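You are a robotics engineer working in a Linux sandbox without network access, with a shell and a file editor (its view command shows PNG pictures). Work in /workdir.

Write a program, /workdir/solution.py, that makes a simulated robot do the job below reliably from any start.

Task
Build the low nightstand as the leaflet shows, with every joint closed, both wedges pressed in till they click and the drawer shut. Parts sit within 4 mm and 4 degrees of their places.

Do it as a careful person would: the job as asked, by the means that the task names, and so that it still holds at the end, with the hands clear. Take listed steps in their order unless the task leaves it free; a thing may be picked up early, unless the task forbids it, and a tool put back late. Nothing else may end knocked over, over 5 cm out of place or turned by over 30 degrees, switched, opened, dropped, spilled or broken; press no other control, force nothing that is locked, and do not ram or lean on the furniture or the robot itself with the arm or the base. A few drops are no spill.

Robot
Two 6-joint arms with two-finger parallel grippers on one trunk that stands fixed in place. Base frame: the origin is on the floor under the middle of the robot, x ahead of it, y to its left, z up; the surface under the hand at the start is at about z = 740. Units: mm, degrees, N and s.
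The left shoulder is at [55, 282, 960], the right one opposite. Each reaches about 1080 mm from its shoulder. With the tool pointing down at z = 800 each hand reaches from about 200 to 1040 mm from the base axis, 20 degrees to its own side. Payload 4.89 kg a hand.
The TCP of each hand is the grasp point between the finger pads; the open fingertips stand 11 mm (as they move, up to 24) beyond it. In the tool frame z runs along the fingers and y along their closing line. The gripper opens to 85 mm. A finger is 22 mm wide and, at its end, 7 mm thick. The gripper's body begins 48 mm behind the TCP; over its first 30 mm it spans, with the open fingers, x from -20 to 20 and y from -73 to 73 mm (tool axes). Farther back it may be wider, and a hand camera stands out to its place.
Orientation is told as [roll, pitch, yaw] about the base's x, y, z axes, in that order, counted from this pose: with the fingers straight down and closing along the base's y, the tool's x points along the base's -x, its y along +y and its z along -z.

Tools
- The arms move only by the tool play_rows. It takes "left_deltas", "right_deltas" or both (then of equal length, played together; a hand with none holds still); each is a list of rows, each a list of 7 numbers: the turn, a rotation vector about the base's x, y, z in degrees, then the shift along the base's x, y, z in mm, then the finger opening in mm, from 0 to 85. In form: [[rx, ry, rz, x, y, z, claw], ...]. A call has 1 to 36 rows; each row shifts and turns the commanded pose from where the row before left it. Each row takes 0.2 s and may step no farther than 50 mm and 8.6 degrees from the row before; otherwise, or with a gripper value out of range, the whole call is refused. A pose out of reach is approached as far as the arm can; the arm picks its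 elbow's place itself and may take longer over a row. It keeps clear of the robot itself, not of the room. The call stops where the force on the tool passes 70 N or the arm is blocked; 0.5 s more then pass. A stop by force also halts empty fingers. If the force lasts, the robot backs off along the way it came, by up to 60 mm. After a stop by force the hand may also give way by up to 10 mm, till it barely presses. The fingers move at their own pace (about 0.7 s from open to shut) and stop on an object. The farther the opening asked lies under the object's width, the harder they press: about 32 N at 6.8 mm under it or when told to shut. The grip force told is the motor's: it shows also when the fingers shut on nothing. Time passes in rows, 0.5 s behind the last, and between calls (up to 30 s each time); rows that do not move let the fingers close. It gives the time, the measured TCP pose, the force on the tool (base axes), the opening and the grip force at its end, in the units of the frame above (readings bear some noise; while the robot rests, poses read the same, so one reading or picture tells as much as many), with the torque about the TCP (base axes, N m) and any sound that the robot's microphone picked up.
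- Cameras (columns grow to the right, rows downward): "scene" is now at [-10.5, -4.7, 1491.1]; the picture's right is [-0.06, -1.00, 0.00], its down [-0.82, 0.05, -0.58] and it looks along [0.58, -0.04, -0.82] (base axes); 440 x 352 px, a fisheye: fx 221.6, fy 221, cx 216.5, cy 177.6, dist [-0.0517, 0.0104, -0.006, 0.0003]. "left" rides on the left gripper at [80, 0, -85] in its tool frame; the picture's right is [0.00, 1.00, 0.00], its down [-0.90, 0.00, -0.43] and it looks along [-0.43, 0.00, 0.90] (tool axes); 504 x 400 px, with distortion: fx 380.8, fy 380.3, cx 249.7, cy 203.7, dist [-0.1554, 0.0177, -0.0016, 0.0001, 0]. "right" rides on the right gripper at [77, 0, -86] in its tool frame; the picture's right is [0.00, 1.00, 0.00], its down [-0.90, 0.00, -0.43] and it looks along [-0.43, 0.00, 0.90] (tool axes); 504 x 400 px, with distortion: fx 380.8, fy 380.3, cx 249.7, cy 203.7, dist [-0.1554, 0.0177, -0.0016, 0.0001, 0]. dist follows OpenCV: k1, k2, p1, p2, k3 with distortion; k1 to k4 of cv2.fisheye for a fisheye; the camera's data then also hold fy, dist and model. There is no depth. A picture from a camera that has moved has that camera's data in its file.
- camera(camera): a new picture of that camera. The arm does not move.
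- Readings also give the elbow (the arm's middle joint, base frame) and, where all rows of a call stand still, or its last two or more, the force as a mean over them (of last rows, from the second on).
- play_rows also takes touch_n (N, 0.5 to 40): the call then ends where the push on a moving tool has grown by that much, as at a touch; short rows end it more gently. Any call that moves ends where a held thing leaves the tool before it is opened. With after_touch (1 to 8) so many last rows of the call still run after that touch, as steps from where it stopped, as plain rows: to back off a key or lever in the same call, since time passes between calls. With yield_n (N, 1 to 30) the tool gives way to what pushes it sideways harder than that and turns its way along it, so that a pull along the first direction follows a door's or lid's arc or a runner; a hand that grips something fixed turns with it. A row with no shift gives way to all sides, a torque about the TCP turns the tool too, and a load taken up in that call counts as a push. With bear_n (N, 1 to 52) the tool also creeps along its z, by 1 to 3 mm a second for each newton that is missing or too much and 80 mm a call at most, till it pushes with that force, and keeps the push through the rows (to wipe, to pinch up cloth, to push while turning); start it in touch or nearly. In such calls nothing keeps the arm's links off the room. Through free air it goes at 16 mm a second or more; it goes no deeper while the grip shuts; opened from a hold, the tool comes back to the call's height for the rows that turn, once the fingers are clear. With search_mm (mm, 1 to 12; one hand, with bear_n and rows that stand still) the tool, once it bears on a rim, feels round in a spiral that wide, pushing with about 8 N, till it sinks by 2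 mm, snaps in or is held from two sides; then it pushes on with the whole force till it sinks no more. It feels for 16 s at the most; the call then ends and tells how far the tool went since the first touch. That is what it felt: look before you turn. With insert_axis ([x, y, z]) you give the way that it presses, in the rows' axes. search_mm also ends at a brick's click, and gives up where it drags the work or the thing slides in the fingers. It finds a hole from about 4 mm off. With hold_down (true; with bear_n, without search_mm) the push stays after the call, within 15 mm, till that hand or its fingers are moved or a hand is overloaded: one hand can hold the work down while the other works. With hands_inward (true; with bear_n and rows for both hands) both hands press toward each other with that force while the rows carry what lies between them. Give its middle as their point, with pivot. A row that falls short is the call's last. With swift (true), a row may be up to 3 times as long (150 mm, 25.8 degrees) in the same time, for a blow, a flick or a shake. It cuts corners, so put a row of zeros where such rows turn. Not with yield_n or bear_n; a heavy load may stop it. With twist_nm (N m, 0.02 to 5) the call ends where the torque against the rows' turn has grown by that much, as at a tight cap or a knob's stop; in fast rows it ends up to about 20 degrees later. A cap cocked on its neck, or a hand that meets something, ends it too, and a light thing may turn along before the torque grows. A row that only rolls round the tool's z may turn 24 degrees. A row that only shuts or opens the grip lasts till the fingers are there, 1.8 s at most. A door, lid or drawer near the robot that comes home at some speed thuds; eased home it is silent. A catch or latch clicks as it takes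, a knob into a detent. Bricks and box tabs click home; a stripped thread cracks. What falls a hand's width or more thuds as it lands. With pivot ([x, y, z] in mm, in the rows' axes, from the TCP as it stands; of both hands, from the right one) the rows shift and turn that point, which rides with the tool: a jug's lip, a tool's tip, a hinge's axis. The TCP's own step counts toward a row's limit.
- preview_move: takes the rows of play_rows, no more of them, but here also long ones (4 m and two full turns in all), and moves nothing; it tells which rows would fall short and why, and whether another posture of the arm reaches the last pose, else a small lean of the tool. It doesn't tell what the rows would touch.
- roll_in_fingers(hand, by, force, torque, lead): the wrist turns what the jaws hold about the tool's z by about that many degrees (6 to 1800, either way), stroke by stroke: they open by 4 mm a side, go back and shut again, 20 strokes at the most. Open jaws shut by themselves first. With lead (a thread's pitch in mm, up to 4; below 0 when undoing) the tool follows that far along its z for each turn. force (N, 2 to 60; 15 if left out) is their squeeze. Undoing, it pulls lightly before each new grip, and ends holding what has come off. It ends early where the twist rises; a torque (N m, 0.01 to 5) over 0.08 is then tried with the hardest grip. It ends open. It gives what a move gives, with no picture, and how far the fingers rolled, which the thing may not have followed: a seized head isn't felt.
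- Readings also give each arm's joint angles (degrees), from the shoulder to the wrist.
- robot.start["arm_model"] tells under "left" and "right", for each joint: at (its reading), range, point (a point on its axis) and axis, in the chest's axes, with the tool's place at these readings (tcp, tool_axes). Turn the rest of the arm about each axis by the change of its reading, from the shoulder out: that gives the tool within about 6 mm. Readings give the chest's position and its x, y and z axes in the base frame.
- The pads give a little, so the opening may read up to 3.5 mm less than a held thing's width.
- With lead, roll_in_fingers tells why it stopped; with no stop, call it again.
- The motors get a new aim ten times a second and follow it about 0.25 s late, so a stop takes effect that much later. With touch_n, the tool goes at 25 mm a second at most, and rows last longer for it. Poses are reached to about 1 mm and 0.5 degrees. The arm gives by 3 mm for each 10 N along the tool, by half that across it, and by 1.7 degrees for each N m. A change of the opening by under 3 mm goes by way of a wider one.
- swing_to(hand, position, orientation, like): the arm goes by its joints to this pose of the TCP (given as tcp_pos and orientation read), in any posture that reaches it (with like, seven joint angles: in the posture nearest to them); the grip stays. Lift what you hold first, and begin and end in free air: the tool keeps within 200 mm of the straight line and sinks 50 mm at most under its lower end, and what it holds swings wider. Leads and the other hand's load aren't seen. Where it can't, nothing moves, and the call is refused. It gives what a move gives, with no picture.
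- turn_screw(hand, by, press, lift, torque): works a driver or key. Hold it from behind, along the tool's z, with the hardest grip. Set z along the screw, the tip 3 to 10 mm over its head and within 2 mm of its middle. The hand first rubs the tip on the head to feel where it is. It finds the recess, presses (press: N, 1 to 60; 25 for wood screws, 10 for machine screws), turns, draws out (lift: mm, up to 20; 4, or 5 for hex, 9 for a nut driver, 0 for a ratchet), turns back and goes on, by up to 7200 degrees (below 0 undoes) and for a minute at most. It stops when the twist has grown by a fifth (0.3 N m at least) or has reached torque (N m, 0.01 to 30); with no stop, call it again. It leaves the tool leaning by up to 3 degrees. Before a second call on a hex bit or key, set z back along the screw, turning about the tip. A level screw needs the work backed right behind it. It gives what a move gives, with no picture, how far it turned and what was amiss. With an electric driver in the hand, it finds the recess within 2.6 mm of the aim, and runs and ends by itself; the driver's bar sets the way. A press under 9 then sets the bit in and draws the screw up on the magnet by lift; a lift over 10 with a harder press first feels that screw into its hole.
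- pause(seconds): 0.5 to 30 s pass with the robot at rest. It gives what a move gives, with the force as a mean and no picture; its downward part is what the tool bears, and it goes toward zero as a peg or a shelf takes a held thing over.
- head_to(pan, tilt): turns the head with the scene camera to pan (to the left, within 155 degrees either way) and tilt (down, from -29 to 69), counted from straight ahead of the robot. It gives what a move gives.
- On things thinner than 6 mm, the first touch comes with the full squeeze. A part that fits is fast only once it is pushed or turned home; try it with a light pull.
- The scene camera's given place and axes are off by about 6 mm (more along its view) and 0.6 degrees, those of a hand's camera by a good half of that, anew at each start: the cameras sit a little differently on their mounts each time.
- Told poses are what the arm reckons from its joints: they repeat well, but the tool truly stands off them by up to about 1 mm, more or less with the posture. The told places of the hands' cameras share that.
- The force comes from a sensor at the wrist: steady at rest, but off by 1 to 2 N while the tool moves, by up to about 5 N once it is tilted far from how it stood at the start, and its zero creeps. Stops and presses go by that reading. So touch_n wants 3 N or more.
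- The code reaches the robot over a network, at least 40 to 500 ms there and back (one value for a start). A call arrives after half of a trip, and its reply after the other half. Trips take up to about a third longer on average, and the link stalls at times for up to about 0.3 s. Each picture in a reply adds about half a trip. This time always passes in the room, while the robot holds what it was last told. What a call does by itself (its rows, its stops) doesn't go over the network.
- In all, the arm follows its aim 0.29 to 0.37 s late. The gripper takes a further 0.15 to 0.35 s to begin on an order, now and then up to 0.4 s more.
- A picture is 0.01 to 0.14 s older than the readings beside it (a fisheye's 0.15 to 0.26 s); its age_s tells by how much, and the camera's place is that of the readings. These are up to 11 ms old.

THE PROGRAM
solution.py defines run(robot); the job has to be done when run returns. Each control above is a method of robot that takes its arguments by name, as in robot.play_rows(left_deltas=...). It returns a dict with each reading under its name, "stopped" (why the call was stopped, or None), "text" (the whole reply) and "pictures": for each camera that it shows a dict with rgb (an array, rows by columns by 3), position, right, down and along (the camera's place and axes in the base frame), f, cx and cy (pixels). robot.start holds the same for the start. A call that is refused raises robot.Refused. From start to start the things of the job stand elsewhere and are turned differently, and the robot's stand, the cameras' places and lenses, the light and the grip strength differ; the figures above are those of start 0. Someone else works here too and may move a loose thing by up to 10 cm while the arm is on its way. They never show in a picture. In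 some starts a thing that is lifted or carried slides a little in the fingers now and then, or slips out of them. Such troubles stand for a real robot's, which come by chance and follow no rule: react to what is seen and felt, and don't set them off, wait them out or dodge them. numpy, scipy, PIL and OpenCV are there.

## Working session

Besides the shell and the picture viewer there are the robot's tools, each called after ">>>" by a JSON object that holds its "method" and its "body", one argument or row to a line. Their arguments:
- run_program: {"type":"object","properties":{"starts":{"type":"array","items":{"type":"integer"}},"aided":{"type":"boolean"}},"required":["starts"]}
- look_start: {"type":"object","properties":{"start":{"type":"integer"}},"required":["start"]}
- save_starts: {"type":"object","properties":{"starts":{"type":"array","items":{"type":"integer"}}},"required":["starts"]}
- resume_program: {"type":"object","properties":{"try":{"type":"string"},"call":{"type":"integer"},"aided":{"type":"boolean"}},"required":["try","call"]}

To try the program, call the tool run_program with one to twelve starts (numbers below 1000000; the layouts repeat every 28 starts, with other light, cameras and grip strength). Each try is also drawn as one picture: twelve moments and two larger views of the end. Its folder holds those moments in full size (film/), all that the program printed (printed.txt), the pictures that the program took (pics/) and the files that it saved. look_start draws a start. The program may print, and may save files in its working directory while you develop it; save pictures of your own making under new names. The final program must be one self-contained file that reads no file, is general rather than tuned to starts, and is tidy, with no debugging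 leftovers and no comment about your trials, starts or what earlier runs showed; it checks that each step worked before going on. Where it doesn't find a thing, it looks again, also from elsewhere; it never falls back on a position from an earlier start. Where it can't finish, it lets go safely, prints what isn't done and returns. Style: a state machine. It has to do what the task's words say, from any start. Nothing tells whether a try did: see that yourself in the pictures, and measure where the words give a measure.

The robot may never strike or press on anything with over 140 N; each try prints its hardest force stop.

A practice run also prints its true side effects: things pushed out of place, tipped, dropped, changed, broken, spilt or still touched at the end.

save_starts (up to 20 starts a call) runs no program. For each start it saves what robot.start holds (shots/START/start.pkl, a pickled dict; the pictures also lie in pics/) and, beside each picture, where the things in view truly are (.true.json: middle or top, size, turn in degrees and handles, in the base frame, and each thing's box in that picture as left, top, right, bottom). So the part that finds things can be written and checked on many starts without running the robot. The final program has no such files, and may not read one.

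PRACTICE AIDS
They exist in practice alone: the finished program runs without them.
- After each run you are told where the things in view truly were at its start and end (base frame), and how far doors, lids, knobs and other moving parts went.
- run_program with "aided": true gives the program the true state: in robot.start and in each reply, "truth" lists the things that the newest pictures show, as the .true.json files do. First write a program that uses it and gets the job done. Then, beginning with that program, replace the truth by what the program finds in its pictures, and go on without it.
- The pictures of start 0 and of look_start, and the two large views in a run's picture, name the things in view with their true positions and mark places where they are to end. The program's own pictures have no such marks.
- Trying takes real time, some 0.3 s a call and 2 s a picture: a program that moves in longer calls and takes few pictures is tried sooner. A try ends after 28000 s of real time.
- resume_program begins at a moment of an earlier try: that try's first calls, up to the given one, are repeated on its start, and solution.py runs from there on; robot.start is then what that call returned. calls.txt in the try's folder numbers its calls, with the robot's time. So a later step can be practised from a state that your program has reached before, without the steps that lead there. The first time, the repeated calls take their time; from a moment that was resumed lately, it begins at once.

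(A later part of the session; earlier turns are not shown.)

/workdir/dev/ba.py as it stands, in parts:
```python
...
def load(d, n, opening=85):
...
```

```bash
cd /workdir; cat src/c_vision.py src/d_motion.py
```

```text
# ---------------------------------------------------------------------------
# Seeing: the edges of known shapes are fitted to the pictures
# ---------------------------------------------------------------------------
class View:
    """A picture, the lens that took it and where that stood."""

    def __init__(self, picture, hand=None):
        axes = np.column_stack([picture["right"], picture["down"], picture["along"]])
        self.told = frame(Rotation.from_matrix(axes).as_matrix(), picture["position"])
        self.hand, self.own_error = hand, np.zeros(6)
        self.pose = self.told @ small_move(hand.mount_error) if hand else self.told
        self.focal = np.array([picture["f"], picture.get("fy", picture["f"])])
        self.centre = np.array([picture["cx"], picture["cy"]])
        self.dist = np.array(picture["dist"], float)
        self.fisheye = picture.get("model") == "fisheye"
        self.rgb = np.asarray(picture["rgb"])
        self.size = np.array(self.rgb.shape[1::-1])
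        logs = np.log(cv2.GaussianBlur(self.rgb.astype(np.float32), (0, 0), 0.6) + 40)
        self.tones = np.dstack([logs.mean(2), 1.2 * (logs[..., 0] - logs[..., 2]),
                                1.2 * (logs[..., 1] - logs.mean(2))]).astype(np.float32)
        self.screens = []

    def from_pose(self, pose):
        """The same lens standing elsewhere."""
        view = copy.copy(self)
        view.pose = pose
        return view

    def project(self, points):
        """Pixels of points in the base frame, and which of them fall in the picture."""
        q = (points - self.pose[:3, 3]) @ self.pose[:3, :3]
        depth = np.maximum(q[..., 2], 1e-3)
        x, y = q[..., 0] / depth, q[..., 1] / depth
        r2 = x * x + y * y
        if self.fisheye:
            r = np.sqrt(r2) + 1e-9
            angle = np.arctan(r)
            scale = angle * np.polyval([*self.dist[::-1], 1], angle * angle) / r
            flat, fair = np.stack([x * scale, y * scale], -1), r2 < 6
        else:
            k1, k2, p1, p2, k3 = self.dist
            fair, r2 = r2 < 1.3, np.minimum(r2, 1.3)
            scale = 1 + r2 * (k1 + r2 * (k2 + r2 * k3))
            flat = np.stack([x * scale + 2 * p1 * x * y + p2 * (r2 + 2 * x * x),
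                             y * scale + 2 * p2 * x * y + p1 * (r2 + 2 * y * y)], -1)
        pixels = flat * self.focal + self.centre
        return pixels, fair & (q[..., 2] > 20) & (pixels > 3).all(-1) & (pixels < self.size - 4).all(-1)

    def sees(self, points, things):
        """Which points are in the picture and not behind a hand or one of the (shape, pose) things."""
        seen = self.project(points)[1]
        for shape, pose in itertools.chain(things, self.screens):
            if seen.any():
                back = inv(pose)
                seen[seen] = ~shape.hides(place(back, self.pose[:3, 3]), place(back, points[seen]))
        return seen

    def across(self, points, directions):
        """Pixels of edge points, the edges' normals in the picture, and which edges show their length."""
        pixels = self.project(points)[0]
        along = self.project(points + directions)[0] - pixels
        length = norm(along, axis=-1) + 1e-9
        head_on = length * norm(points - self.pose[:3, 3], axis=-1) / self.focal[0] < 0.3
        return pixels, np.stack([-along[..., 1], along[..., 0]], -1) / length[..., None], ~head_on

    def find_edges(self, pixels, normals, span):
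        """The offset along each normal to the likeliest edge within the span, and its strength."""
        steps = np.arange(-span - 1.5, span + 1.6, 0.5)
        sideways = np.stack([normals[:, 1], -normals[:, 0]], -1)
        grid = (pixels[:, None, None] + steps[None, :, None, None] * normals[:, None, None]
                + np.array([-2.0, -1, 0, 1, 2])[None, None, :, None] * sideways[:, None, None])
        grid = grid.reshape(len(pixels), -1, 2).astype(np.float32)
        profile = cv2.remap(self.tones, grid[..., 0], grid[..., 1], cv2.INTER_CUBIC,
                            borderMode=cv2.BORDER_REPLICATE).reshape(len(pixels), len(steps), 5, 3).mean(2)
        slope = norm(profile[:, 4:] - profile[:, :-4], axis=2) / 2
        before, here, after = slope[:, :-2], slope[:, 1:-1], slope[:, 2:]
        offsets = steps[3:-3]
        score = ((here >= before) & (here > after)) * here / (here + 0.05) * np.exp(-(offsets / span) ** 2)
        rows, best = np.arange(len(pixels)), score.argmax(1)
        before, here, after = before[rows, best], here[rows, best], after[rows, best]
        fine = 0.25 * (before - after) / np.minimum(before - 2 * here + after, -1e-9)
        return offsets[best] + np.clip(fine, -0.25, 0.25), here * (score[rows, best] > 0)


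class EdgeMatch:
    """The edge points of a thing that a view shows, each with the offset to the edge found there (px),
    that offset's change for a shift of the point (px/mm), and a weight."""

    def __init__(self, view, thing, things, span):
        pose, shape = thing.pose, thing.shape
        scale = max(shape.distance(place(inv(pose), view.pose[None, :3, 3]))[0], 110) / view.focal[0]
        local, directions = shape.edge_points(6 * scale, 2 * scale)
        points = place(pose, local)
        pixels, normals, lengthwise = view.across(points, directions @ pose[:3, :3].T)
        keep = view.sees(points, [(t.shape, t.pose) for t in {thing, *things}]) & lengthwise
        self.points, self.pixels, normals = points[keep], pixels[keep], normals[keep]
        self.offsets = self.weights = np.zeros(0)
        self.slopes = np.zeros((0, 3))
        if keep.any():
            self.offsets, strength = view.find_edges(self.pixels, normals, span)
            self.slopes = np.stack([((view.project(self.points + 0.1 * axis)[0] - self.pixels) * normals).sum(1)
                                    for axis in np.eye(3)], 1) * 10
            self.weights = (np.clip((strength - 0.008) / 0.04, 0, 1)
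                            * np.clip(1 - (self.offsets / max(1.2 * span, 1.5)) ** 2, 0, 1) ** 2)

    def slopes_in(self, pivot):
        """The offsets' change for a small move of the thing, given in the pivot's frame."""
        turning = np.cross(self.points - pivot[:3, 3], self.slopes) * np.radians(1)
        return np.hstack([self.slopes @ pivot[:3, :3], turning @ pivot[:3, :3]])


def support(views, members, things):
    """How many edge points of the members the views should show, and the share that they do show."""
    matches = [EdgeMatch(view, member, things, 1.5) for view in views for member in members]
    count = sum(len(match.weights) for match in matches)
    return count, sum(match.weights.sum() for match in matches) / max(count, 1)


RESTING = (30, 30, 0.05, 0.01, 0.01, 15)   # how far a thing on a level surface may be from its guess
MOUNT_SPREAD = np.array([5, 5, 5, 0.6, 0.6, 0.6])
VIEW_SPREAD = np.array([0.3, 0.3, 0.3, 0.03, 0.03, 0.03])
EDGE_NOISE = 1.5


def fit(views, spreads, things, spans=(4, 3, 2, 1.5, 1.5), calibrate=False):
    """Moves things until their edges lie on those in the views. spreads gives for each of them the
    leeway (mm and degrees) in the base's axes, or in the tool's if it is held. What a thing carries
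    moves with it. With calibrate, the errors of the cameras' mounts are found as well."""
    pivots, rests = {}, {}
    for thing in spreads:
        held = isinstance(thing.carrier, Hand)
        pivots[thing] = thing.carrier.pose if held else frame(None, thing.middle)
        rests[thing] = inv(pivots[thing]) @ thing.pose
    errors = {thing: np.zeros(6) for thing in spreads}
    leeway = dict(spreads)
    for view in views:
        errors[view], leeway[view] = np.zeros(6), VIEW_SPREAD
        if calibrate:
            errors[view.hand], leeway[view.hand] = view.hand.mount_error.copy(), MOUNT_SPREAD
    columns = {key: np.arange(6) + 6 * i for i, key in enumerate(errors)}
    prior = np.concatenate([1.0 / np.square(leeway[key]) for key in errors])
    for span in spans:
        normal, pull = np.diag(prior), -prior * np.concatenate(list(errors.values()))
        for view, thing in itertools.product(views, spreads):
            for member in [thing] + [t for t in things if t.carrier is thing and t not in spreads]:
                match = EdgeMatch(view, member, things, span)
                by_camera = -match.slopes_in(view.pose)
                keys = [thing, view] + [view.hand] * calibrate
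                slopes = np.hstack([match.slopes_in(pivots[thing]), by_camera] + [by_camera] * calibrate)
                weighted, at = slopes.T * match.weights / EDGE_NOISE ** 2, np.concatenate([columns[k] for k in keys])
                normal[np.ix_(at, at)] += weighted @ slopes
                pull[at] += weighted @ match.offsets
        step = np.linalg.solve(normal, pull)
        for key in errors:
            errors[key] += step[columns[key]]
        for thing in spreads:
            thing.pose = pivots[thing] @ small_move(errors[thing]) @ rests[thing]
        for view in views:
            if calibrate:
                view.hand.mount_error = errors[view.hand].copy()
            view.pose = view.told @ small_move(view.hand.mount_error) @ small_move(errors[view])


class Plan:
    """What the views show of a level patch of the room, as seen from straight above."""
    CELL, WAYS = 2.0, 8

    def __init__(self, views, middle, reach, known):
        self.cells = int(reach / self.CELL)
        steps = np.arange(-self.cells, self.cells + 1) * self.CELL
        self.ground = np.stack(np.meshgrid(middle[0] + steps, middle[1] + steps), -1)
        self.views = [(view, self._open_pixels(view, known), self._woodiness(view)) for view in views]
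        self.levels = {}

    @staticmethod
    def _open_pixels(view, known):
        mask = np.ones(view.rgb.shape[:2], np.float32)
        for shape, pose in [(t.shape, t.pose) for t in known] + view.screens:
            for box in shape.boxes:
                corners = place(pose, list(itertools.product(*box)))
                ahead = (corners - view.pose[:3, 3]) @ view.pose[:3, 2] > 15
                if ahead.sum() > 2 and view.project(corners)[1].any():
                    hull = cv2.convexHull(view.project(corners[ahead])[0].clip(-2000, 2000).astype(np.int32))
                    cv2.fillConvexPoly(mask, hull, 0.0)
        return cv2.erode(mask, np.ones((3, 3)))

    @staticmethod
    def _woodiness(view):
        warmth = cv2.GaussianBlur(view.tones[..., 1], (0, 0), 1.0)
        return np.clip((warmth - np.percentile(warmth, 25) - 0.08) / 0.15, 0, 1)

    def level(self, z):
        """Evidence, in the plane at this height, for an edge of each direction, and lastly for wood."""
        z = round(z)
        if z not in self.levels:
            total, weight = np.zeros((self.WAYS + 1, *self.ground.shape[:2]), np.float32), 0.0
            for view, open_pixels, wood in self.views:
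                pixels, inside = view.project(np.dstack([self.ground, np.full(self.ground.shape[:2], z)]))
                pixels = pixels.astype(np.float32)
                tones, valid, wood = [cv2.remap(image, pixels, None, cv2.INTER_LINEAR)
                                      for image in (view.tones, open_pixels, wood)]
                valid = cv2.erode(valid * inside, np.ones((3, 3)))
                gx, gy = cv2.Sobel(tones, -1, 1, 0) / 8, cv2.Sobel(tones, -1, 0, 1) / 8
                for way in range(self.WAYS):
                    c, s = np.cos(np.pi * way / self.WAYS), np.sin(np.pi * way / self.WAYS)
                    edge = np.maximum(norm(gy * c - gx * s, axis=2) - norm(gx * c + gy * s, axis=2), 0)
                    total[way] += cv2.GaussianBlur(edge / (edge + 0.04), (0, 0), 0.8) * valid
                total[-1] += wood * valid
                weight = weight + valid
            total[:-1] = (total[:-1] + 0.03) / (weight + 0.3)
            total[-1] = (total[-1] + 0.15) / (weight + 0.3)
            self.levels[z] = total
        return self.levels[z]

    def candidates(self, shape, rotation, surface, yaws, count):
        """The likeliest poses of a shape that rests on the surface so turned, and by one of the yaws."""
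        lying = frame(rotation, -rotation @ shape.middle)
        lying[2, 3] += surface - place(lying, shape.corners)[:, 2].min()
        size = norm(shape.high - shape.low)
        points, directions = shape.edge_points(size / 22)
        above = place(inv(lying), [0, 0, 1e5])
        shown = ~shape.hides(above, points + 0.8 * lying[2, :3]) & (np.abs(directions @ lying[2, :3]) < 0.5)
        points, directions = place(lying, points[shown]), directions[shown] @ rotation.T
        tops = place(lying, shape.boxes.mean(2)[:, None] + np.diff(shape.boxes)[:, None, :, 0] * np.array(
            [0.5 * lying[2, :3] + (1 - np.abs(lying[2, :3])) * f for f in np.linspace(-0.4, 0.4, 5)])).reshape(-1, 3)
        margin = int(size / 2 / self.CELL) + 1
        width = 2 * (self.cells - margin) + 1
        found = []
        for yaw in yaws:
            turned = turn(Z * yaw)
            ways = np.round(np.arctan2(*(directions @ turned.T)[:, 1::-1].T) / np.pi * self.WAYS).astype(int)
            score = np.zeros((width, width), np.float32)
            for group, layers, worth in ((points, ways % self.WAYS, 1.0), (tops, [-1] * len(tops), 0.25)):
                for (x, y, z), layer in zip(group @ turned.T, layers):
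                    i, j = margin + round(y / self.CELL), margin + round(x / self.CELL)
                    score += self.level(z)[layer, i:i + width, j:j + width] * (worth / len(group))
            for _ in range(2):
                i, j = np.unravel_index(score.argmax(), score.shape)
                found.append((score[i, j], frame(turned, (*self.ground[i + margin, j + margin], 0)) @ lying))
                score[max(i - 3, 0):i + 4, max(j - 3, 0):j + 4] = 0
        best = []
        for score, pose in sorted(found, key=lambda entry: -entry[0]):
            if len(best) < count and all(np.abs(place(pose, shape.corners) - place(other, shape.corners)).max() > 14
                                         for _, other in best):
                best.append((score, pose))
        return best


# ---------------------------------------------------------------------------
# Moving the hands
# ---------------------------------------------------------------------------
JOINT_SWEEP = np.array([16.0, 15, 10, 6, 5, 3])   # mm that the hand or its load moves for a degree
SAFE_GAP = 22.0


class Trouble(Exception):
    """A step did not work out."""


class Slipped(Trouble):
    """What a hand held has left it."""


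class Space:
    """The room that one arm has among given solids, with a given opening and load (shape, pose in the tool)."""

    def __init__(self, arm, obstacles, opening, load=None):
        self.arm, self.obstacles, self.load = arm, obstacles, load
        self.hand = hand_shape(round(opening))

    def clearance(self, joints, cap=SAFE_GAP):
        tools = self.arm.tools(joints)
        long, short = self.arm.links(joints)
        front = [Solids.of(self.hand, tools), Solids.of(CAMERA_SHAPE, tools)]
        gaps = []
        if self.load:
            shape, poses = self.load[0], tools @ self.load[1]
            front.append(Solids.of(shape, poses))
            gaps.append(front[-1].clearance(short, cap))
        gaps.append(Solids.joined(front).clearance(long, cap))
        gaps.append(Solids.joined([long, short, *front]).clearance(self.obstacles, cap))
        return np.min(gaps, 0)

    def tool_clearance(self, tools, cap=SAFE_GAP):
        """The clearance at tool poses; far below 0 where they are out of reach."""
        joints, slack = self.arm.joints(np.asarray(tools))
        out = np.full(len(joints), -99.0)
        if (slack > 0).any():
            out[slack > 0] = self.clearance(joints[slack > 0], cap)
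        return out

    def overhang(self, joints):
        """How far the load's middle is outside the part of the table that would catch it."""
        if not self.load:
            return np.zeros(len(joints))
        middles = (self.arm.tools(joints) @ self.load[1] @ np.append(self.load[0].centroid, 1))[:, :2]
        return np.maximum(TABLE.low[:2] + 80 - middles, middles - TABLE.high[:2] + 80).max(1).clip(0)

    def route(self, start, goal):
        """Corners of a free way through joint space, or None: the shortest way through a random roadmap."""
        ends = np.array([start, goal])
        end_gaps, overhang = self.clearance(ends), self.overhang(ends).max() + 25

        def free(joints):
            away = norm((joints[:, None] - ends) * JOINT_SWEEP, axis=2)
            needed = (end_gaps - 1.5 + 0.06 * away).min(1).clip(None, SAFE_GAP - 2)
            return (self.clearance(joints) >= needed) & (self.overhang(joints) <= overhang)

        def passable(a, b):
            count = int(norm((b - a) * JOINT_SWEEP) / 16) + 2
            steps = np.linspace(a, b, count)
            return free(steps[2::5]).all() and free(steps).all() if count > 8 else free(steps).all()

        if passable(start, goal):
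            return ends
        random = np.random.default_rng(0)
        for spread in (70, 140, 260):
            nodes = start + random.uniform(-0.15, 1.15, (500, 1)).clip(0, 1) * (goal - start)
            nodes[:, 1] -= random.uniform(0, spread / 9, 500)
            nodes += random.normal(0, 0.6, (500, 6)) * spread / JOINT_SWEEP * random.uniform(0.3, 1, (500, 1))
            nodes = nodes[((nodes > JOINT_LOW) & (nodes < JOINT_HIGH)).all(1)]
            nodes = np.vstack([ends, nodes[free(nodes)][:90]])
            lengths = norm((nodes[:, None] - nodes) * JOINT_SWEEP, axis=2) + 30
            lengths[0, 1] = lengths[1, 0] = 0
            checked = set()
            for _ in range(350):
                before = dijkstra(lengths, indices=0, return_predecessors=True)[1]
                if before[1] < 0:
                    break
                way = [1]
                while way[-1]:
                    way.append(before[way[-1]])
                for a, b in zip(way, way[1:]):
                    if (a, b) not in checked and not passable(nodes[a], nodes[b]):
                        lengths[a, b] = lengths[b, a] = 0
                        break
                    checked |= {(a, b), (b, a)}
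                else:
                    return nodes[way[::-1]]
        return None


class Hand:
    """One arm with its gripper and camera."""

    def __init__(self, bench, side):
        self.bench, self.side, self.arm = bench, side, Arm(side)
        self.aim, self.opening, self.load = self.pose, min(self.width, 85.0), None
        self.lens = View(bench.reading["pictures"][side])
        self.mount = inv(self.pose) @ self.lens.told
        self.mount_error = np.zeros(6)

    def reads(self, name):
        return np.array(self.bench.reading[f"{self.side}_{name}"], float)

    @property
    def pose(self):
        rotation = Rotation.from_euler("xyz", self.reads("orientation"), degrees=True).as_matrix()
        return frame(rotation @ TOOL_DOWN, self.reads("tcp_pos"))

    @property
    def joints(self):
        return np.delete(self.reads("joint angles"), 2)

    @property
    def width(self):
        return float(self.reads("width"))

    @property
    def force(self):
        return self.reads("wrist_force")

    @property
    def other(self):
        return self.bench.left if self.side == "right" else self.bench.right

    def solids(self, joints=None, opening=None):
        """The whole arm as an obstacle, as it stands or at the given joint angles."""
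        joints = (self.joints if joints is None else joints)[None]
        tools = self.arm.tools(joints)
        shapes = hand_shape(round(self.width if opening is None else opening)), CAMERA_SHAPE
        body = Solids.joined(self.arm.links(joints) + [Solids.of(shape, tools) for shape in shapes])
        return Solids(body.centres[0], body.axes[0], body.halves[0], body.radii[0])

    def space(self, opening=None, without=(), alone=False):
        obstacles = [self.bench.solids([self.load, *without])] + ([] if alone else [self.other.solids()])
        load = self.load and (self.load.shape, self.load.local)
        return Space(self.arm, Solids.joined(obstacles), self.width if opening is None else opening, load)

    def play(self, poses, opening=None, **options):
        """Plays a row for each pose; tells why it was stopped, if it was."""
        if opening is not None:
            self.opening = float(np.clip(opening, 0, 85))
        for first in range(0, len(poses), 36):
            rows = []
            for pose in poses[first:first + 36]:
                step = [*turn_vector(pose[:3, :3] @ self.aim[:3, :3].T), *(pose[:3, 3] - self.aim[:3, 3])]
                rows.append([float(value) for value in step] + [self.opening])
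                self.aim = pose
            stopped = self.bench.call("play_rows", **{self.side + "_deltas": rows}, **options)["stopped"]
            if stopped or {"bear_n", "yield_n"} & set(options) or gap(self.aim, self.pose)[0] > 12:
                self.aim = self.pose
            if self.load and self.width < self.load.held_width - 3.5:
                raise Slipped(f"the {self.load.name} slipped out of the {self.side} hand")
            if stopped:
                return stopped
        return None

    def steps_to(self, target, step, start=None):
        start = self.aim if start is None else start
        distance, angle = gap(start, target)
        count = max(1, int(np.ceil(max(distance / step, angle / min(8, step / 3)))))
        return [blend(start, target, (i + 1) / count) for i in range(count)]

    def line(self, target, step=12.0, opening=None, **options):
        """A straight move of so many mm a row."""
        return self.play(self.steps_to(target, step), opening, **options)

    def glide(self, target, step=12.0, opening=None):
        """A straight move that is to meet nothing."""
        stopped = self.line(target, step, opening)
        if stopped:
            raise Trouble(f"the {self.side} hand was stopped: {stopped}")

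    def grip(self, opening):
        self.play([self.aim], opening)

    def travel(self, target, opening=None):
        """Goes to a pose by a free way, slowly where things are near."""
        goal, slack = self.arm.joints(target[None])
        if slack[0] < -1:
            raise Trouble(f"a pose is out of the {self.side} hand's reach")
        space = self.space(max(self.width, opening or 0))
        corners = space.route(self.arm.joints(self.aim[None])[0][0], goal[0])
        if corners is None:
            raise Trouble(f"the {self.side} hand has no free way")
        poses = []
        for a, b in zip(corners, corners[1:]):
            joints = np.linspace(a, b, int(norm((b - a) * JOINT_SWEEP) / 4) + 2)
            tools = self.arm.tools(joints)
            shifts = norm(np.diff(tools[:, :3, 3], axis=0), axis=1)
            turns = norm(turn_vector(tools[1:, :3, :3] @ tools[:-1, :3, :3].swapaxes(1, 2)), axis=1)
            pace = np.interp(space.clearance(joints[1:], 50), [5, 50], [0.3, 1]) * (0.8 if self.load else 1)
            rows = np.append(0, np.cumsum(np.maximum(shifts / 46, turns / 8) / pace))
            count = int(np.ceil(rows[-1])) + 1
            marks = np.interp(np.arange(1, count + 1), [0, 1, count - 1, count], [0, 0.5, rows[-1] - 0.5, rows[-1]]
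                              ) if count > 2 else np.linspace(0, rows[-1], count + 1)[1:]
            poses += list(self.arm.tools(a + np.interp(marks, rows, np.linspace(0, 1, len(rows)))[:, None] * (b - a)))
        stopped = self.play(poses[:-1] + [target], opening)
        if stopped or gap(self.pose, target)[0] > 6:
            raise Trouble(f"the {self.side} hand did not get where it should: {stopped}")

    def camera_at(self, tool):
        return tool @ self.mount @ small_move(self.mount_error)

    def look(self):
        picture = self.bench.call("camera", camera=self.side)["pictures"][self.side]
        view = View(picture, self)
        view.screens = self.bench.screens()
        return view
```

```bash
cd /workdir; cat src/e_bench.py src/f_finding.py src/g_grasps.py; for f in env hook xlib x4 feas build; do echo "#### $f"; cat dev/$f.py; done; cat dev/last.sh
```

```text
class Bench:
    """The robot's latest readings and what is known of the things before it."""

    def __init__(self, robot):
        self.robot, self.reading = robot, robot.start
        self.left, self.right = self.hands = Hand(self, "left"), Hand(self, "right")
        self.furniture = [Thing("table", TABLE, np.eye(4)), Thing("backdrop", BACKDROP, np.eye(4))]
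        self.things = []

    def call(self, control, **arguments):
        try:
            reply = getattr(self.robot, control)(**arguments)
        except self.robot.Refused as refusal:
            raise Trouble(f"{control} was refused: {refusal}") from refusal
        if "left_tcp_pos" in reply:
            self.reading = reply
        return reply

    def solids(self, without=()):
        return Solids.joined([Solids.of(thing.shape, thing.pose)
                              for thing in self.furniture + self.things if thing not in without])

    def screens(self):
        """The hands, as things that hide others."""
        return [(hand_shape(round(hand.width), 2.0), hand.pose) for hand in self.hands]


# ---------------------------------------------------------------------------
# Finding the parts
# ---------------------------------------------------------------------------
SHOWN = 0.6   # the share of a thing's edges that the pictures must show for it to count as found
OVERVIEWS = {   # where the hand cameras look: target, distance, elevation, azimuth
    "right": [((940, -110, 760), 450, 62, 15), ((900, -200, 760), 380, 55, 70), ((920, -350, 760), 430, 70, 0),
              ((920, -560, 760), 450, 68, 0), ((900, -480, 760), 380, 55, -70), ((920, -380, 760), 360, 35, -10)],
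    "left": [((850, -60, 760), 360, 45, -20), ((880, 50, 770), 430, 55, -65), ((900, 150, 790), 430, 65, -10),
             ((900, 200, 800), 420, 40, -20), ((880, 380, 780), 400, 55, 65), ((920, 400, 780), 450, 65, 0)]}
UNSEEN = Shape([(700, 1200, -740, 553, TABLE_Z, 850), (770, 1030, 130, 370, TABLE_Z, 985)])


def looking_at(hand, target, distance, elevation, azimuth):
    """The tool pose from which the hand's camera looks at the target."""
    tool = tool_at((0, 0, 0), 64.5 - elevation, azimuth)
    camera = tool @ hand.mount
    return moved(tool, np.array(target) - distance * camera[:3, 2] - camera[:3, 3])


def recognise(views, thing, others, middle, reach, rests, yaws, spread=RESTING):
    """Searches the views for a thing that rests near the middle in one of the ways (rotation, height of the
    surface). Gives it the best pose found, and tells whether that shows well enough."""
    shape = thing.shape
    views = [view for view in views if view.sees(np.array([(*middle[:2], TABLE_Z)]) + np.outer(
        [0, -1, 1, 0, 0], X * reach) + np.outer([0, 0, 0, -1, 1], Y * reach), []).any()]
    plan = Plan(views, middle, reach + norm(shape.high - shape.low) / 2 + 4, others)
    best, before = (0.0, None), thing.pose
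    for rotation, surface in rests:
        for _, pose in plan.candidates(shape, rotation, surface, yaws, 3):
            thing.pose = pose
            fit(views, {thing: spread}, others + [thing], (5, 3, 2, 1.5))
            count, share = support(views, [thing], others + [thing])
            if share > SHOWN and count * (share - 0.45) > best[0]:
                best = count * (share - 0.45), thing.pose
    thing.pose = before if best[1] is None else best[1]
    return best[1] is not None


# ---------------------------------------------------------------------------
# Grasps
# ---------------------------------------------------------------------------
DENSITY = 7.3e-6      # N/mm3
PAD_TWIST = 230.0     # N mm that the whole pads hold about their closing line
BACK_OFF, LIFT = 50.0, 40.0


class Grasps:
    """Tool poses in a part's frame, from clamps: (closing axis, box whose two faces the pads press)."""

    def __init__(self, shape, clamps, spacing=12.0, farthest=65.0):
        self.shape = shape
        self.weight = DENSITY * np.diff(shape.boxes).prod((1, 2)).sum()
        found = [self._from_clamp(axis, np.reshape(box, (3, 2)), spacing, farthest) for axis, box in clamps]
        self.poses, self.widths, self.covers = [np.concatenate(column) for column in zip(*found)]
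        self.all = np.arange(len(self.poses))

    def _from_clamp(self, axis, box, spacing, farthest):
        width, middle = float(box[axis, 1] - box[axis, 0]), box.mean(1)
        b, c = np.delete(np.eye(3), axis, 0)
        grid = [np.unique(np.clip(m + np.arange(-20, 21) * spacing, low + 3, high - 3)) if a != axis else [m]
                for a, (m, (low, high)) in enumerate(zip(np.clip(self.shape.centroid, *box.T), box))]
        grid[axis] = [middle[axis]]
        spots = np.array(list(itertools.product(*grid)))
        spots = spots[norm(np.delete(spots - self.shape.centroid, axis, 1), axis=1) <= farthest]
        poses = np.array([frame(np.column_stack([np.cross(y, z), y, z]), spot - (tip_reach(width) - 13) * z)
                          for z in [np.cos(a) * b + np.sin(a) * c for a in np.radians(np.arange(0, 360, 15))]
                          for y in (np.cross(b, c), np.cross(c, b)) for spot in spots])
        pad = np.array([(x * PAD_WIDTH, 0, tip_reach(width) - z * PAD_LENGTH, 1)
                        for x in np.linspace(-0.42, 0.42, 6) for z in np.linspace(0.05, 0.95, 10)])
        touched = (poses @ pad.T)[:, :3]
        covers = ((touched > box[:, :1]) & (touched < box[:, 1:])).all(1).mean(1)
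        keep = covers > min(0.3, 0.45 * covers.max())
        part = Solids.of(self.shape, np.eye(4))
        for opening, least in ((width + 1, 0.0), (width + 8, 2.0)):
            hand = [Solids.of(shape, poses[keep]) for shape in (hand_shape(round(opening)), CAMERA_SHAPE)]
            keep[keep] = (hand[0].clearance(part, 3) >= least) & (hand[1].clearance(part, 8) >= 6)
        return poses[keep], np.full(keep.sum(), width), covers[keep]

    def strain(self, chosen, poses):
        """The share of the pads' hold that the part's weight takes up at its poses, by twisting."""
        lever = np.cross(self.poses[chosen, :3, 1], self.shape.centroid - self.poses[chosen, :3, 3])
        return self.weight * np.abs((lever * poses[..., 2, :3]).sum(-1)) / (PAD_TWIST * np.sqrt(self.covers[chosen]))

    def costs(self, hand, chosen, poses, obstacles):
        """The cost of holding the part in each of the chosen ways at all of the poses, and of letting go
        at the first; infinite where that cannot be done. Without obstacles, only the reach counts."""
        tools = [pose @ self.poses[chosen] for pose in poses]
        tools.append(tools[0] @ shift(z=-BACK_OFF))
        joints, slacks = zip(*[hand.arm.joints(tool) for tool in tools])
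        slack, strain = np.min(slacks, 0), self.strain(chosen, poses[0])
        costs = np.maximum(14 - slack, 0) / 7 + 2 * strain ** 2
        costs[(slack < 0) | (strain > 0.8) | (np.ptp(joints, axis=0).max(1) > 90)] = np.inf
        for width in np.unique(self.widths[chosen]) if obstacles is not None else ():
            for stage, at in enumerate(joints):
                rows = np.flatnonzero(np.isfinite(costs) & (self.widths[chosen] == width))
                if len(rows):
                    opening = width + (8 if stage in (0, len(poses)) else 0)
                    gaps = Space(hand.arm, obstacles, opening).clearance(at[rows], 10)
                    costs[rows] += np.where(gaps < 1, np.inf, (10 - gaps) ** 2 / 50 / (1 + stage))
        return costs


ARM_CLAMPS = [(1, (-60, 15, -17, 17, 0, 28)), (1, (-140, -60, -17, 9, 0, 28)), (1, (-216, -140, -17, 17, 0, 28)),
              (2, (-211, -20, -1, 17, -10, 28)), (2, (-215, -20, -1, 33, -80, -73))]


@functools.lru_cache(None)
def grasps_of(shape):
    body = (-15, 15, -17, 17, 0, 270)
    if shape is POST:
        return Grasps(shape, [(0, body), (1, body)], 10.0, 72.0)
    if shape is BOARD:
        return Grasps(shape, [(0, shape.boxes[0])], 14.0, 90.0)
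    if shape in (RIGHT_ARM, LEFT_ARM):
        axes, boxes = zip(*ARM_CLAMPS)
        boxes = boxes if shape is RIGHT_ARM else mirrored(boxes)
        return Grasps(shape, list(zip(axes, boxes)), 9.0, 62.0)
    if shape is WEDGE:
        return Grasps(shape, [(axis, shape.boxes[0]) for axis in (0, 1)], 4.0)
    if shape is PANEL:
        return Grasps(shape, [(2, shape.boxes[0])], 15.0, 116.0)
    return Grasps(shape, [(0, (-18, 0, -150, 150, 0, 99.5))], 12.0, 60.0)
#### env
import sys, os, pickle, glob, json, time
os.environ['OMP_NUM_THREADS'] = '1'
for _f in sorted(glob.glob('/workdir/src/*.py')):
    exec(compile(open(_f).read(), _f, 'exec'))
np.set_printoptions(suppress=True, linewidth=200, precision=2)
def draw(v, things, sc=2, span=2):
    im = cv2.resize(np.ascontiguousarray(v.rgb[:, :, ::-1]), None, fx=sc, fy=sc, interpolation=cv2.INTER_CUBIC)
    for t in things:
        m = EdgeMatch(v, t, things, span)
        for p, o, w in zip(m.pixels, m.offsets, m.weights):
            c = (255, 0, 0) if w < .2 else (0, 255, 0) if abs(o) < .7 else (0, 0, 255)
            cv2.circle(im, tuple(np.round(((p + .5) * sc - .5) * 16).astype(int)), 14, c, -1, cv2.LINE_AA, 4)
    return np.ascontiguousarray(im[::-1, ::-1]) if not v.fisheye else im
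def mosaic(ims, n, path):
    ims = list(ims)
    while len(ims) % n: ims.append(np.zeros_like(ims[0]))
    cv2.imwrite(path, np.vstack([np.hstack(ims[i:i+n]) for i in range(0, len(ims), n)]))
def load_survey(d):
    start, out = pickle.load(open(f'{d}/survey.pkl', 'rb'))
    class R: pass
    R.start = start
    b = Bench(R); views = []; truth = {}
    for side, reading, r in out:
        b.reading = reading; v = View(r['pictures'][side], getattr(b, side)); v.screens = b.screens(); views.append(v)
        for t in r.get('truth', []): truth[(t['name'], tuple(t['centre']))] = t
    return b, views, list(truth.values())
_cwd = os.getcwd(); os.chdir('/tmp'); exec(open('/workdir/dev/hook.py').read()); os.chdir(_cwd)
def log(*a): print(*a)
def rel(a, b):
    d = inv(a) @ b
    return np.r_[d[:3, 3], turn_vector(d[:3, :3])].round(2)
#### hook

# ---- development aids (never part of the final program) ----
import pickle, time, sys, traceback
np.set_printoptions(suppress=True, linewidth=220, precision=2)
LOG = open('log.txt', 'w', buffering=1)
def log(*a): print(*a, file=LOG)
class Proxy:
    def __init__(s, robot, n=0):
        s._r, s.n, s.start, s.Refused, s.truth, s.t = robot, n, robot.start, robot.Refused, None, 0
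    def __getattr__(s, name):
        f = getattr(s._r, name)
        def call(**k):
            t0 = time.time()
            s.n += 1
            try: r = f(**k)
            except s.Refused as e:
                log(s.n, name, 'REFUSED', e); raise
            if r.get('truth'): s.truth = r['truth']
            o = {a: (np.round(b, 2).tolist() if not isinstance(b, (str, bool)) else b) for a, b in k.items() if not a.endswith('_deltas')}
            msg = ''
            for h in ('left', 'right'):
                if h + '_deltas' in k:
                    d = np.array(k[h + '_deltas'])
                    msg += f" {h[0].upper()}x{len(d)} d={d[:, 3:6].sum(0).round(1).tolist()} c={d[-1, 6]:.0f} -> {r[h + '_tcp_pos']} {r[h + '_orientation']} F{r[h + '_wrist_force']} M{r[h + '_moment']} w={r[h + '_width']} g={r[h + '_grip_force']}"
            extra = [l for l in r['text'].split('\n') if l and not l.startswith(('time', 'left_', 'right_', 'chest', 'head ', 'left joints', 'right joints'))] if name != 'camera' else ''
            s.t = r.get('time', s.t)
            log(f"{s.n} t={s.t} {name if name != 'play_rows' else ''}{o or ''}{msg}", extra or '')
            return r
        return call
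class _P(pickle.Pickler):
    def persistent_id(s, o):
        if isinstance(o, Proxy): return 'ROBOT'
        if isinstance(o, (type, Shape)) or type(o).__name__ in ('Kind', 'function'):
            for k, v in globals().items():
                if v is o: return k
class _U(pickle.Unpickler):
    def persistent_load(s, k): return s.robot if k == 'ROBOT' else globals()[k]
def save_state(robot, obj, tag):
    with open(f'state_{robot.n:04d}_{tag}.pkl', 'wb') as f: _P(f).dump(obj)
def load_state(robot, path):
    u = _U(open(path, 'rb')); u.robot = robot
    if robot is not None: robot.n = int(path.split('state_')[1][:4])
    return u.load()
def pose_text(T):
    return f"{T[:3, 3].round(1).tolist()} rot {turn_vector(T[:3, :3]).round(2).tolist()}"
#### xlib
LIE = {'base': np.eye(3), 'post': turn(Y*-90)@turn(Z*180), 'ra': np.array([[0,0,1],[1,0,0],[0,1,0.]]), 'la': np.array([[0,0,1],[-1,0,0],[0,-1,0.]]),
 'panel': np.array([[0,1,0],[0,0,-1],[-1,0,0.]]), 'dr': turn(Z*-90), 'board': turn(Z*90)}
def survey(b):
    b.things = [Thing('unseen', UNSEEN, np.eye(4))]
    views = []
    for h in (b.right, b.left):
        for spec in OVERVIEWS[h.side]:
            h.travel(looking_at(h, *spec)); views.append(h.look())
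    b.things = []
    def find(name, shape, R, vs, middle, reach, surface=740, yaws=np.arange(-36, 37, 2)):
        t = Thing(name, shape, np.eye(4))
        ok = recognise(vs, t, b.things, middle, reach, [(R, surface)], yaws)
        log(name, ok, t.middle); b.things.append(t); return t
    base = find('base', BASE, np.eye(3), views[:1], (930, -110), 130)
    fit([views[i] for i in (0, 1, 2, 5, 6, 7)], {base: RESTING}, b.things, (12, 9, 6, 4, 3, 2), True)
    fit(views, {}, [], (1,))
    R, L = views[:6], views[6:]
    find('la', LEFT_ARM, LIE['la'], R[2:5], (930, -560), 220); find('ra', RIGHT_ARM, LIE['ra'], R[2:5], (930, -560), 220)
    find('p1', POST, LIE['post'], R[1:], (920, -350), 150); find('p2', POST, LIE['post'], R[1:], (920, -350), 150)
    find('panel', PANEL, LIE['panel'], L[2:], (900, 230), 100, 746); find('dr', DRAWER, LIE['dr'], L[3:], (920, 400), 130)
    for i in range(3): find('b%d' % i, BOARD, LIE['board'], L[:4], (900, 150), 100, 746)
    blk = find('blk', WEDGE_BLOCK, np.eye(3), [views[i] for i in (0, 1, 6)], (760, -110), 100)
    b.things += [Thing('rack', RACK, shift(909, 171, 740)), Thing('w1', WEDGE, blk.pose @ shift(0, 30, 8)), Thing('w2', WEDGE, blk.pose @ shift(0, -30, 8))]
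    fit(views, {t: RESTING for t in b.things}, b.things, (4, 3, 2, 1.5, 1.5), True)
    log([h.mount_error for h in b.hands], [(t.name, t.middle.round(1), round(support(views, [t], b.things)[1], 2)) for t in b.things])
def pick(h, t, grasp, opening, back=60):
    tool = t.pose @ grasp
    h.travel(tool @ shift(z=-back), opening); h.glide(tool, 10); h.grip(0)
    t.pass_to(h); t.local = inv(grasp); t.held_width = h.width; h.load = t
def release(h, opening, back=60):
    t, h.load = h.load, None; t.pass_to(None); h.grip(opening); h.glide(h.aim @ shift(z=-back), 15)
def post_grasp(z, lean, roll=0, yaw=0):
    r = np.radians(lean)
    return spin(Z, yaw) @ tool_at((11 - 22.8 * np.sin(r) - 11 * np.cos(r), 0, z), lean, 0, roll)
HELD = (4, 1, 4, 0.5, 5, 0.5)
def resume(robot, path):
    robot = Proxy(robot); s = load_state(robot, path); b = s[0] if isinstance(s, tuple) else s
    if 'left_tcp_pos' in robot.start: b.reading = robot.start
    return robot, s
def rel(a, b):
    d = inv(a) @ b
    return np.r_[d[:3, 3], turn_vector(d[:3, :3])].round(2)
#### x4
def truth(robot, *names):
    log('TRUTH', [(t['name'], t['centre'], t['yaw'], t['tilt']) for t in robot.truth if any(n in t['name'] for n in names)])
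def run(robot):
    robot, (b, v) = resume(robot, '/workdir/runs/010_start0/state_0052_in.pkl')
    T = {t.name: t for t in b.things}; h = b.right; base = T['base']; p = h.load
    h.grip(50); h.load = None; p.pass_to(base); p.local = shift(110, -133, 38)
    g = post_grasp(70, 52)
    h.glide(p.pose @ g, 5); h.grip(0)
    B0 = base.pose; th0 = heading(B0); c0 = B0[:3, 3]; c1 = np.array([970, -140, 740.])
    for k in range(1, 7):
        poses = []
        for s in np.linspace(k - 1, k, 8)[1:] / 6:
            B = frame(turn(Z * (th0 - 66 * s)), c0 + (c1 - c0) * min(1, 2 * s))
            poses.append(B @ p.local @ g)
        log('slack', h.arm.joints(np.array(poses))[1].min())
        h.play(poses); log('want', B[:3, 3], heading(B) - 90)
        if k % 2 == 0: b.call('camera', camera='scene'); truth(robot, 'base', 'post')
    base.pose = B
    h.grip(70); b.call('camera', camera='scene'); truth(robot, 'base', 'post')
    h.glide(h.aim @ shift(z=-60))
    v = h.look()
    save_state(robot, (b, v), 'turned')
#### feas
exec(open('/workdir/dev/env.py').read())
b=load_state(None,'/workdir/runs/008_start0/state_0024_surveyed.pkl')
T={t.name:t for t in b.things}
T['panel'].shape=PANEL
fixed=[t for t in b.furniture]+[T[n] for n in ('blk','rack')]
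DROP=int(os.environ.get('DROP',8))
def up(z): return shift(z=z)
steps=[('postL',POST,shift(110,133,38)@spin(Z,180),[up(50)],lambda g:(g.poses[:,2,3]<135)&(g.poses[:,2,2]<.05)&(g.covers>.45),None),
 ('board1',BOARD,shift(110,0,38+DROP),[up(130),up(310-DROP)],lambda g:g.poses[:,2,2]<-.5,None),
 ('board2',BOARD,shift(110,0,128),[up(220)],lambda g:g.poses[:,2,2]<-.5,None),
 ('board3',BOARD,shift(110,0,218),[up(130)],lambda g:g.poses[:,2,2]<-.5,None),
 ('armL',LEFT_ARM,shift(110,133,308),[up(35),shift(-20,0,35)],None,None),
 ('armR',RIGHT_ARM,shift(110,-133,308),[up(35),shift(-20,0,35)],None,None),
 ('wL',WEDGE,shift(110,133,329),[up(30)],lambda g:g.poses[:,2,2]<-.2,None),
 ('wR',WEDGE,shift(110,-133,329),[up(30)],lambda g:g.poses[:,2,2]<-.2,None),
 ('panel',PANEL,shift(10,0,308),[up(40)],None,'panel'),
 ('drawer',DRAWER,shift(-106-60,0,235),[shift(-150,0,5)],None,'dr')]
def study(th,xc,yc,verbose=False):
    B=frame(turn(Z*th),(xc,yc,740)); built=[Thing('',BASE,B),Thing('',POST,B@shift(110,-133,38))]; out=[]
    for name,shape,seat,way,filt,src in steps:
        g=grasps_of(shape); ch=g.all if filt is None else g.all[filt(g)]
        obs=Solids.joined([Solids.of(t.shape,t.pose) for t in fixed+built+([T['panel']] if name not in('panel','drawer') else [])])
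        r=[]
        for h in b.hands:
            c=g.costs(h,ch,[B@seat]+[B@w@seat for w in way],obs)+2*(1-g.covers[ch])
            if src and np.isfinite(c).any(): c=c+g.costs(h,ch,[T[src].pose,up(40)@T[src].pose],b.solids([T[src]]+[T[k] for k in ('b0','b1','b2','panel')]))
            i=np.argmin(c); r.append('%s%4.1f'%(h.side[0],c[i]) if np.isfinite(c[i]) else '  -  ')
            if verbose and np.isfinite(c[i]):
                for w in np.unique(g.widths[ch]):
                    i=np.argmin(c+99*(g.widths[ch]!=w))
                    if np.isfinite(c[i]) and g.widths[ch][i]==w:
                        P=B@seat@g.poses[ch[i]]; print('   ',name,h.side,c[i].round(1),np.isfinite(c).sum(),'w',w,'cover',g.covers[ch[i]].round(2),'local',g.poses[ch[i]][:3,3],'dir',P[:3,2],'cam',P[:3,0],h.arm.joints(P[None]))
        out.append('/'.join(r)); built.append(Thing('',shape,B@seat))
    print(th,xc,yc,' | '.join(out))
if __name__=='__main__':
    print(' '*12,'   |    '.join('%6s'%s[0] for s in steps))
    for a in [(-90,850,-297),(-90,870,-297),(-90,900,-297),(-90,928,-280),(-90,928,-240),(-90,928,-180),(-75,900,-275),(-75,930,-230),(-60,920,-250),(-105,890,-275),(-120,915,-255),(-120,950,-180),(-45,920,-230)]: study(*a)
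    study(-90,860,-297,True)
#### build
"""python dev/build.py [extra files...] -> solution.py"""
import sys, glob
files = sorted(glob.glob('/workdir/src/*.py')) + sys.argv[1:]
open('/workdir/solution.py', 'w').write(''.join(open(f).read() + ('\n\n' if f in sys.argv else '') for f in files))
#!/bin/bash
# last run's log, shortened
d=$(ls -d /workdir/runs/* | tail -1); echo $d
sed -e "s/the commanded pose now lies on the row's line, as far along as the tool got//; s/the force on the tool changed by as much as was asked/TOUCH/; s/ (right hand)//; s/ (left hand)//" $d/log.txt | tail -n ${1:-60} | cut -c1-${2:-420}
```

```bash
cd /workdir; ls pics start0/pics shots/0 shots/0/* runs/011_start0 runs/011_start0/*; cat start0/pics/000_scene.true.json 2>/dev/null | head -50
```

```text
runs/011_start0/calls.txt
runs/011_start0/film.png
runs/011_start0/log.txt
runs/011_start0/printed.txt
runs/011_start0/solution.py
runs/011_start0/state_0068_turned.pkl
shots/0/start.pkl

pics:

runs/011_start0:
calls.txt
film
film.png
log.txt
pics
printed.txt
solution.py
state_0068_turned.pkl

runs/011_start0/film:
00_74s.png
01_81s.png
02_81s.png
03_87s.png
04_94s.png
05_96s.png
06_96s.png
07_101s.png
08_105s.png
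09_107s.png
10_107s.png
11_109s.png

runs/011_start0/pics:
069_right.json
069_right.png
076_scene.json
076_scene.png
079_scene.json
079_scene.png
082_scene.json
082_scene.png
084_scene.json
084_scene.png
086_right.json
086_right.png

shots/0:
pics
start.pkl

shots/0/pics:
000_left.json
000_left.png
000_left.true.json
000_right.json
000_right.png
000_right.true.json
000_scene.json
000_scene.png
000_scene.true.json

start0/pics:
000_left.json
000_left.png
000_right.json
000_right.png
000_scene.json
000_scene.png
```

View /workdir/start0/pics/000_scene.png

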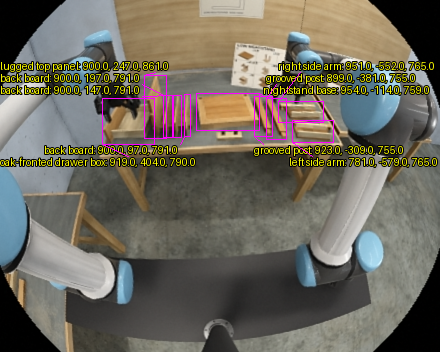

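View /workdir/runs/011_start0/film.png

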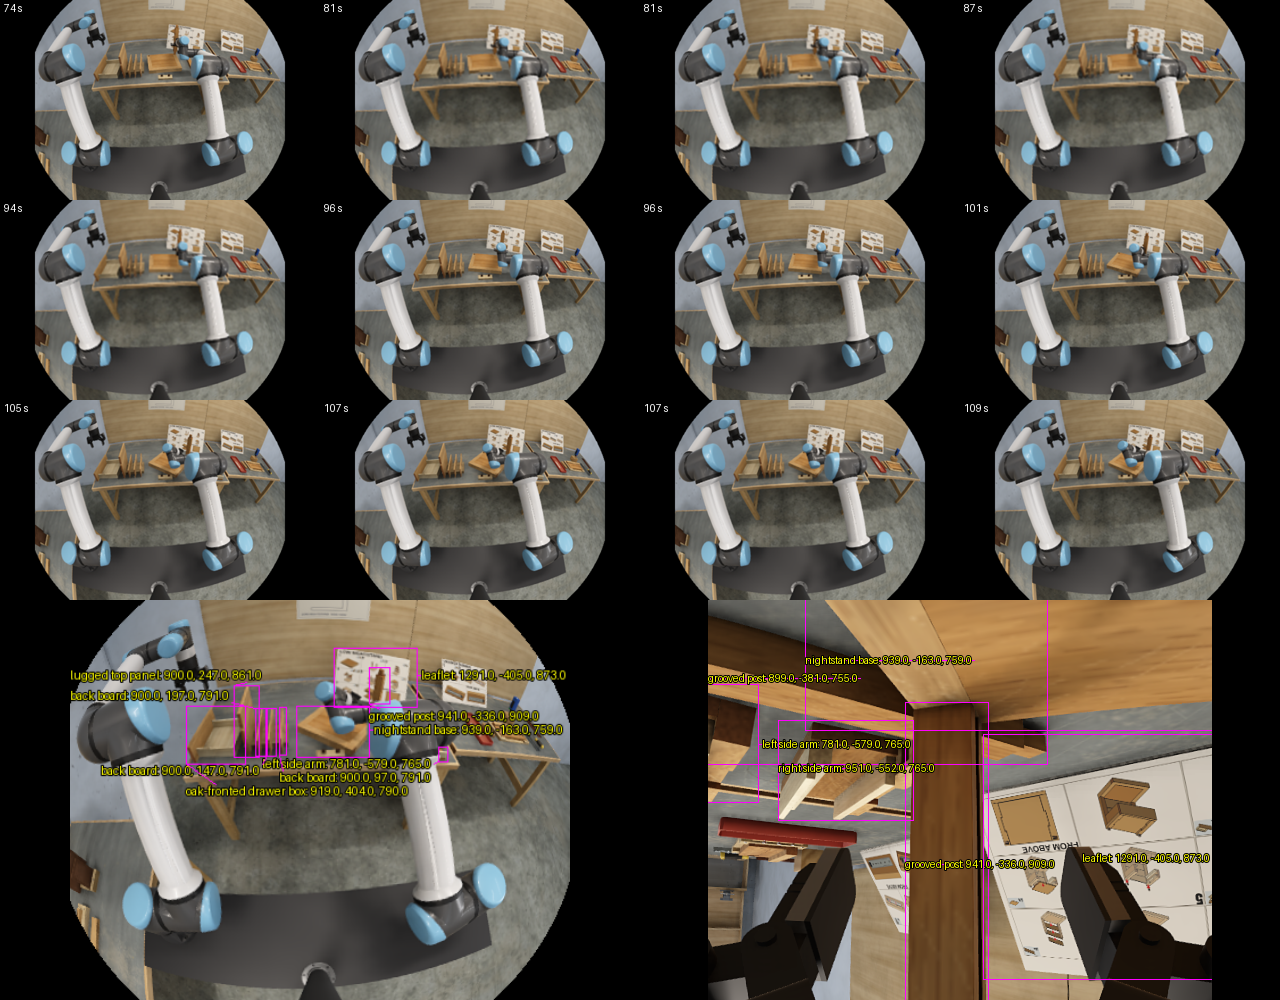

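```bash
cd /workdir; cat shots/0/pics/000_scene.true.json | python -c "import json,sys; [print(t) for t in json.load(sys.stdin)]" | cut -c1-400; ls runs/00[3-6]_start0 runs/00[3-6]_start0/pics | head -80
```

```text
time_s
things
runs/003_start0:
arms.pkl
base.pkl
calls.txt
drawer.pkl
film
film.png
leaf1.pkl
leaf2.pkl
pics
printed.txt
rack.pkl
solution.py

runs/003_start0/pics:
000_left.json
000_left.png
000_right.json
000_right.png
000_scene.json
000_scene.png
003_right.json
003_right.png
006_right.json
006_right.png
008_right.json
008_right.png
011_right.json
011_right.png
013_left.json
013_left.png
015_left.json
015_left.png

runs/004_start0:
a0.pkl
a1.pkl
a2.pkl
a3.pkl
a4.pkl
a5.pkl
a6.pkl
calls.txt
film
film.png
l0.pkl
l1.pkl
l2.pkl
l3.pkl
l4.pkl
p0.pkl
p1.pkl
p2.pkl
p3.pkl
p4.pkl
p5.pkl
p6.pkl
pics
printed.txt
solution.py
w0.pkl
w1.pkl

runs/004_start0/pics:
000_left.json
000_left.png
000_right.json
000_right.png
000_scene.json
000_scene.png
003_right.json
003_right.png
006_right.json
006_right.png
008_right.json
008_right.png
010_right.json
010_right.png
012_right.json
012_right.png
```

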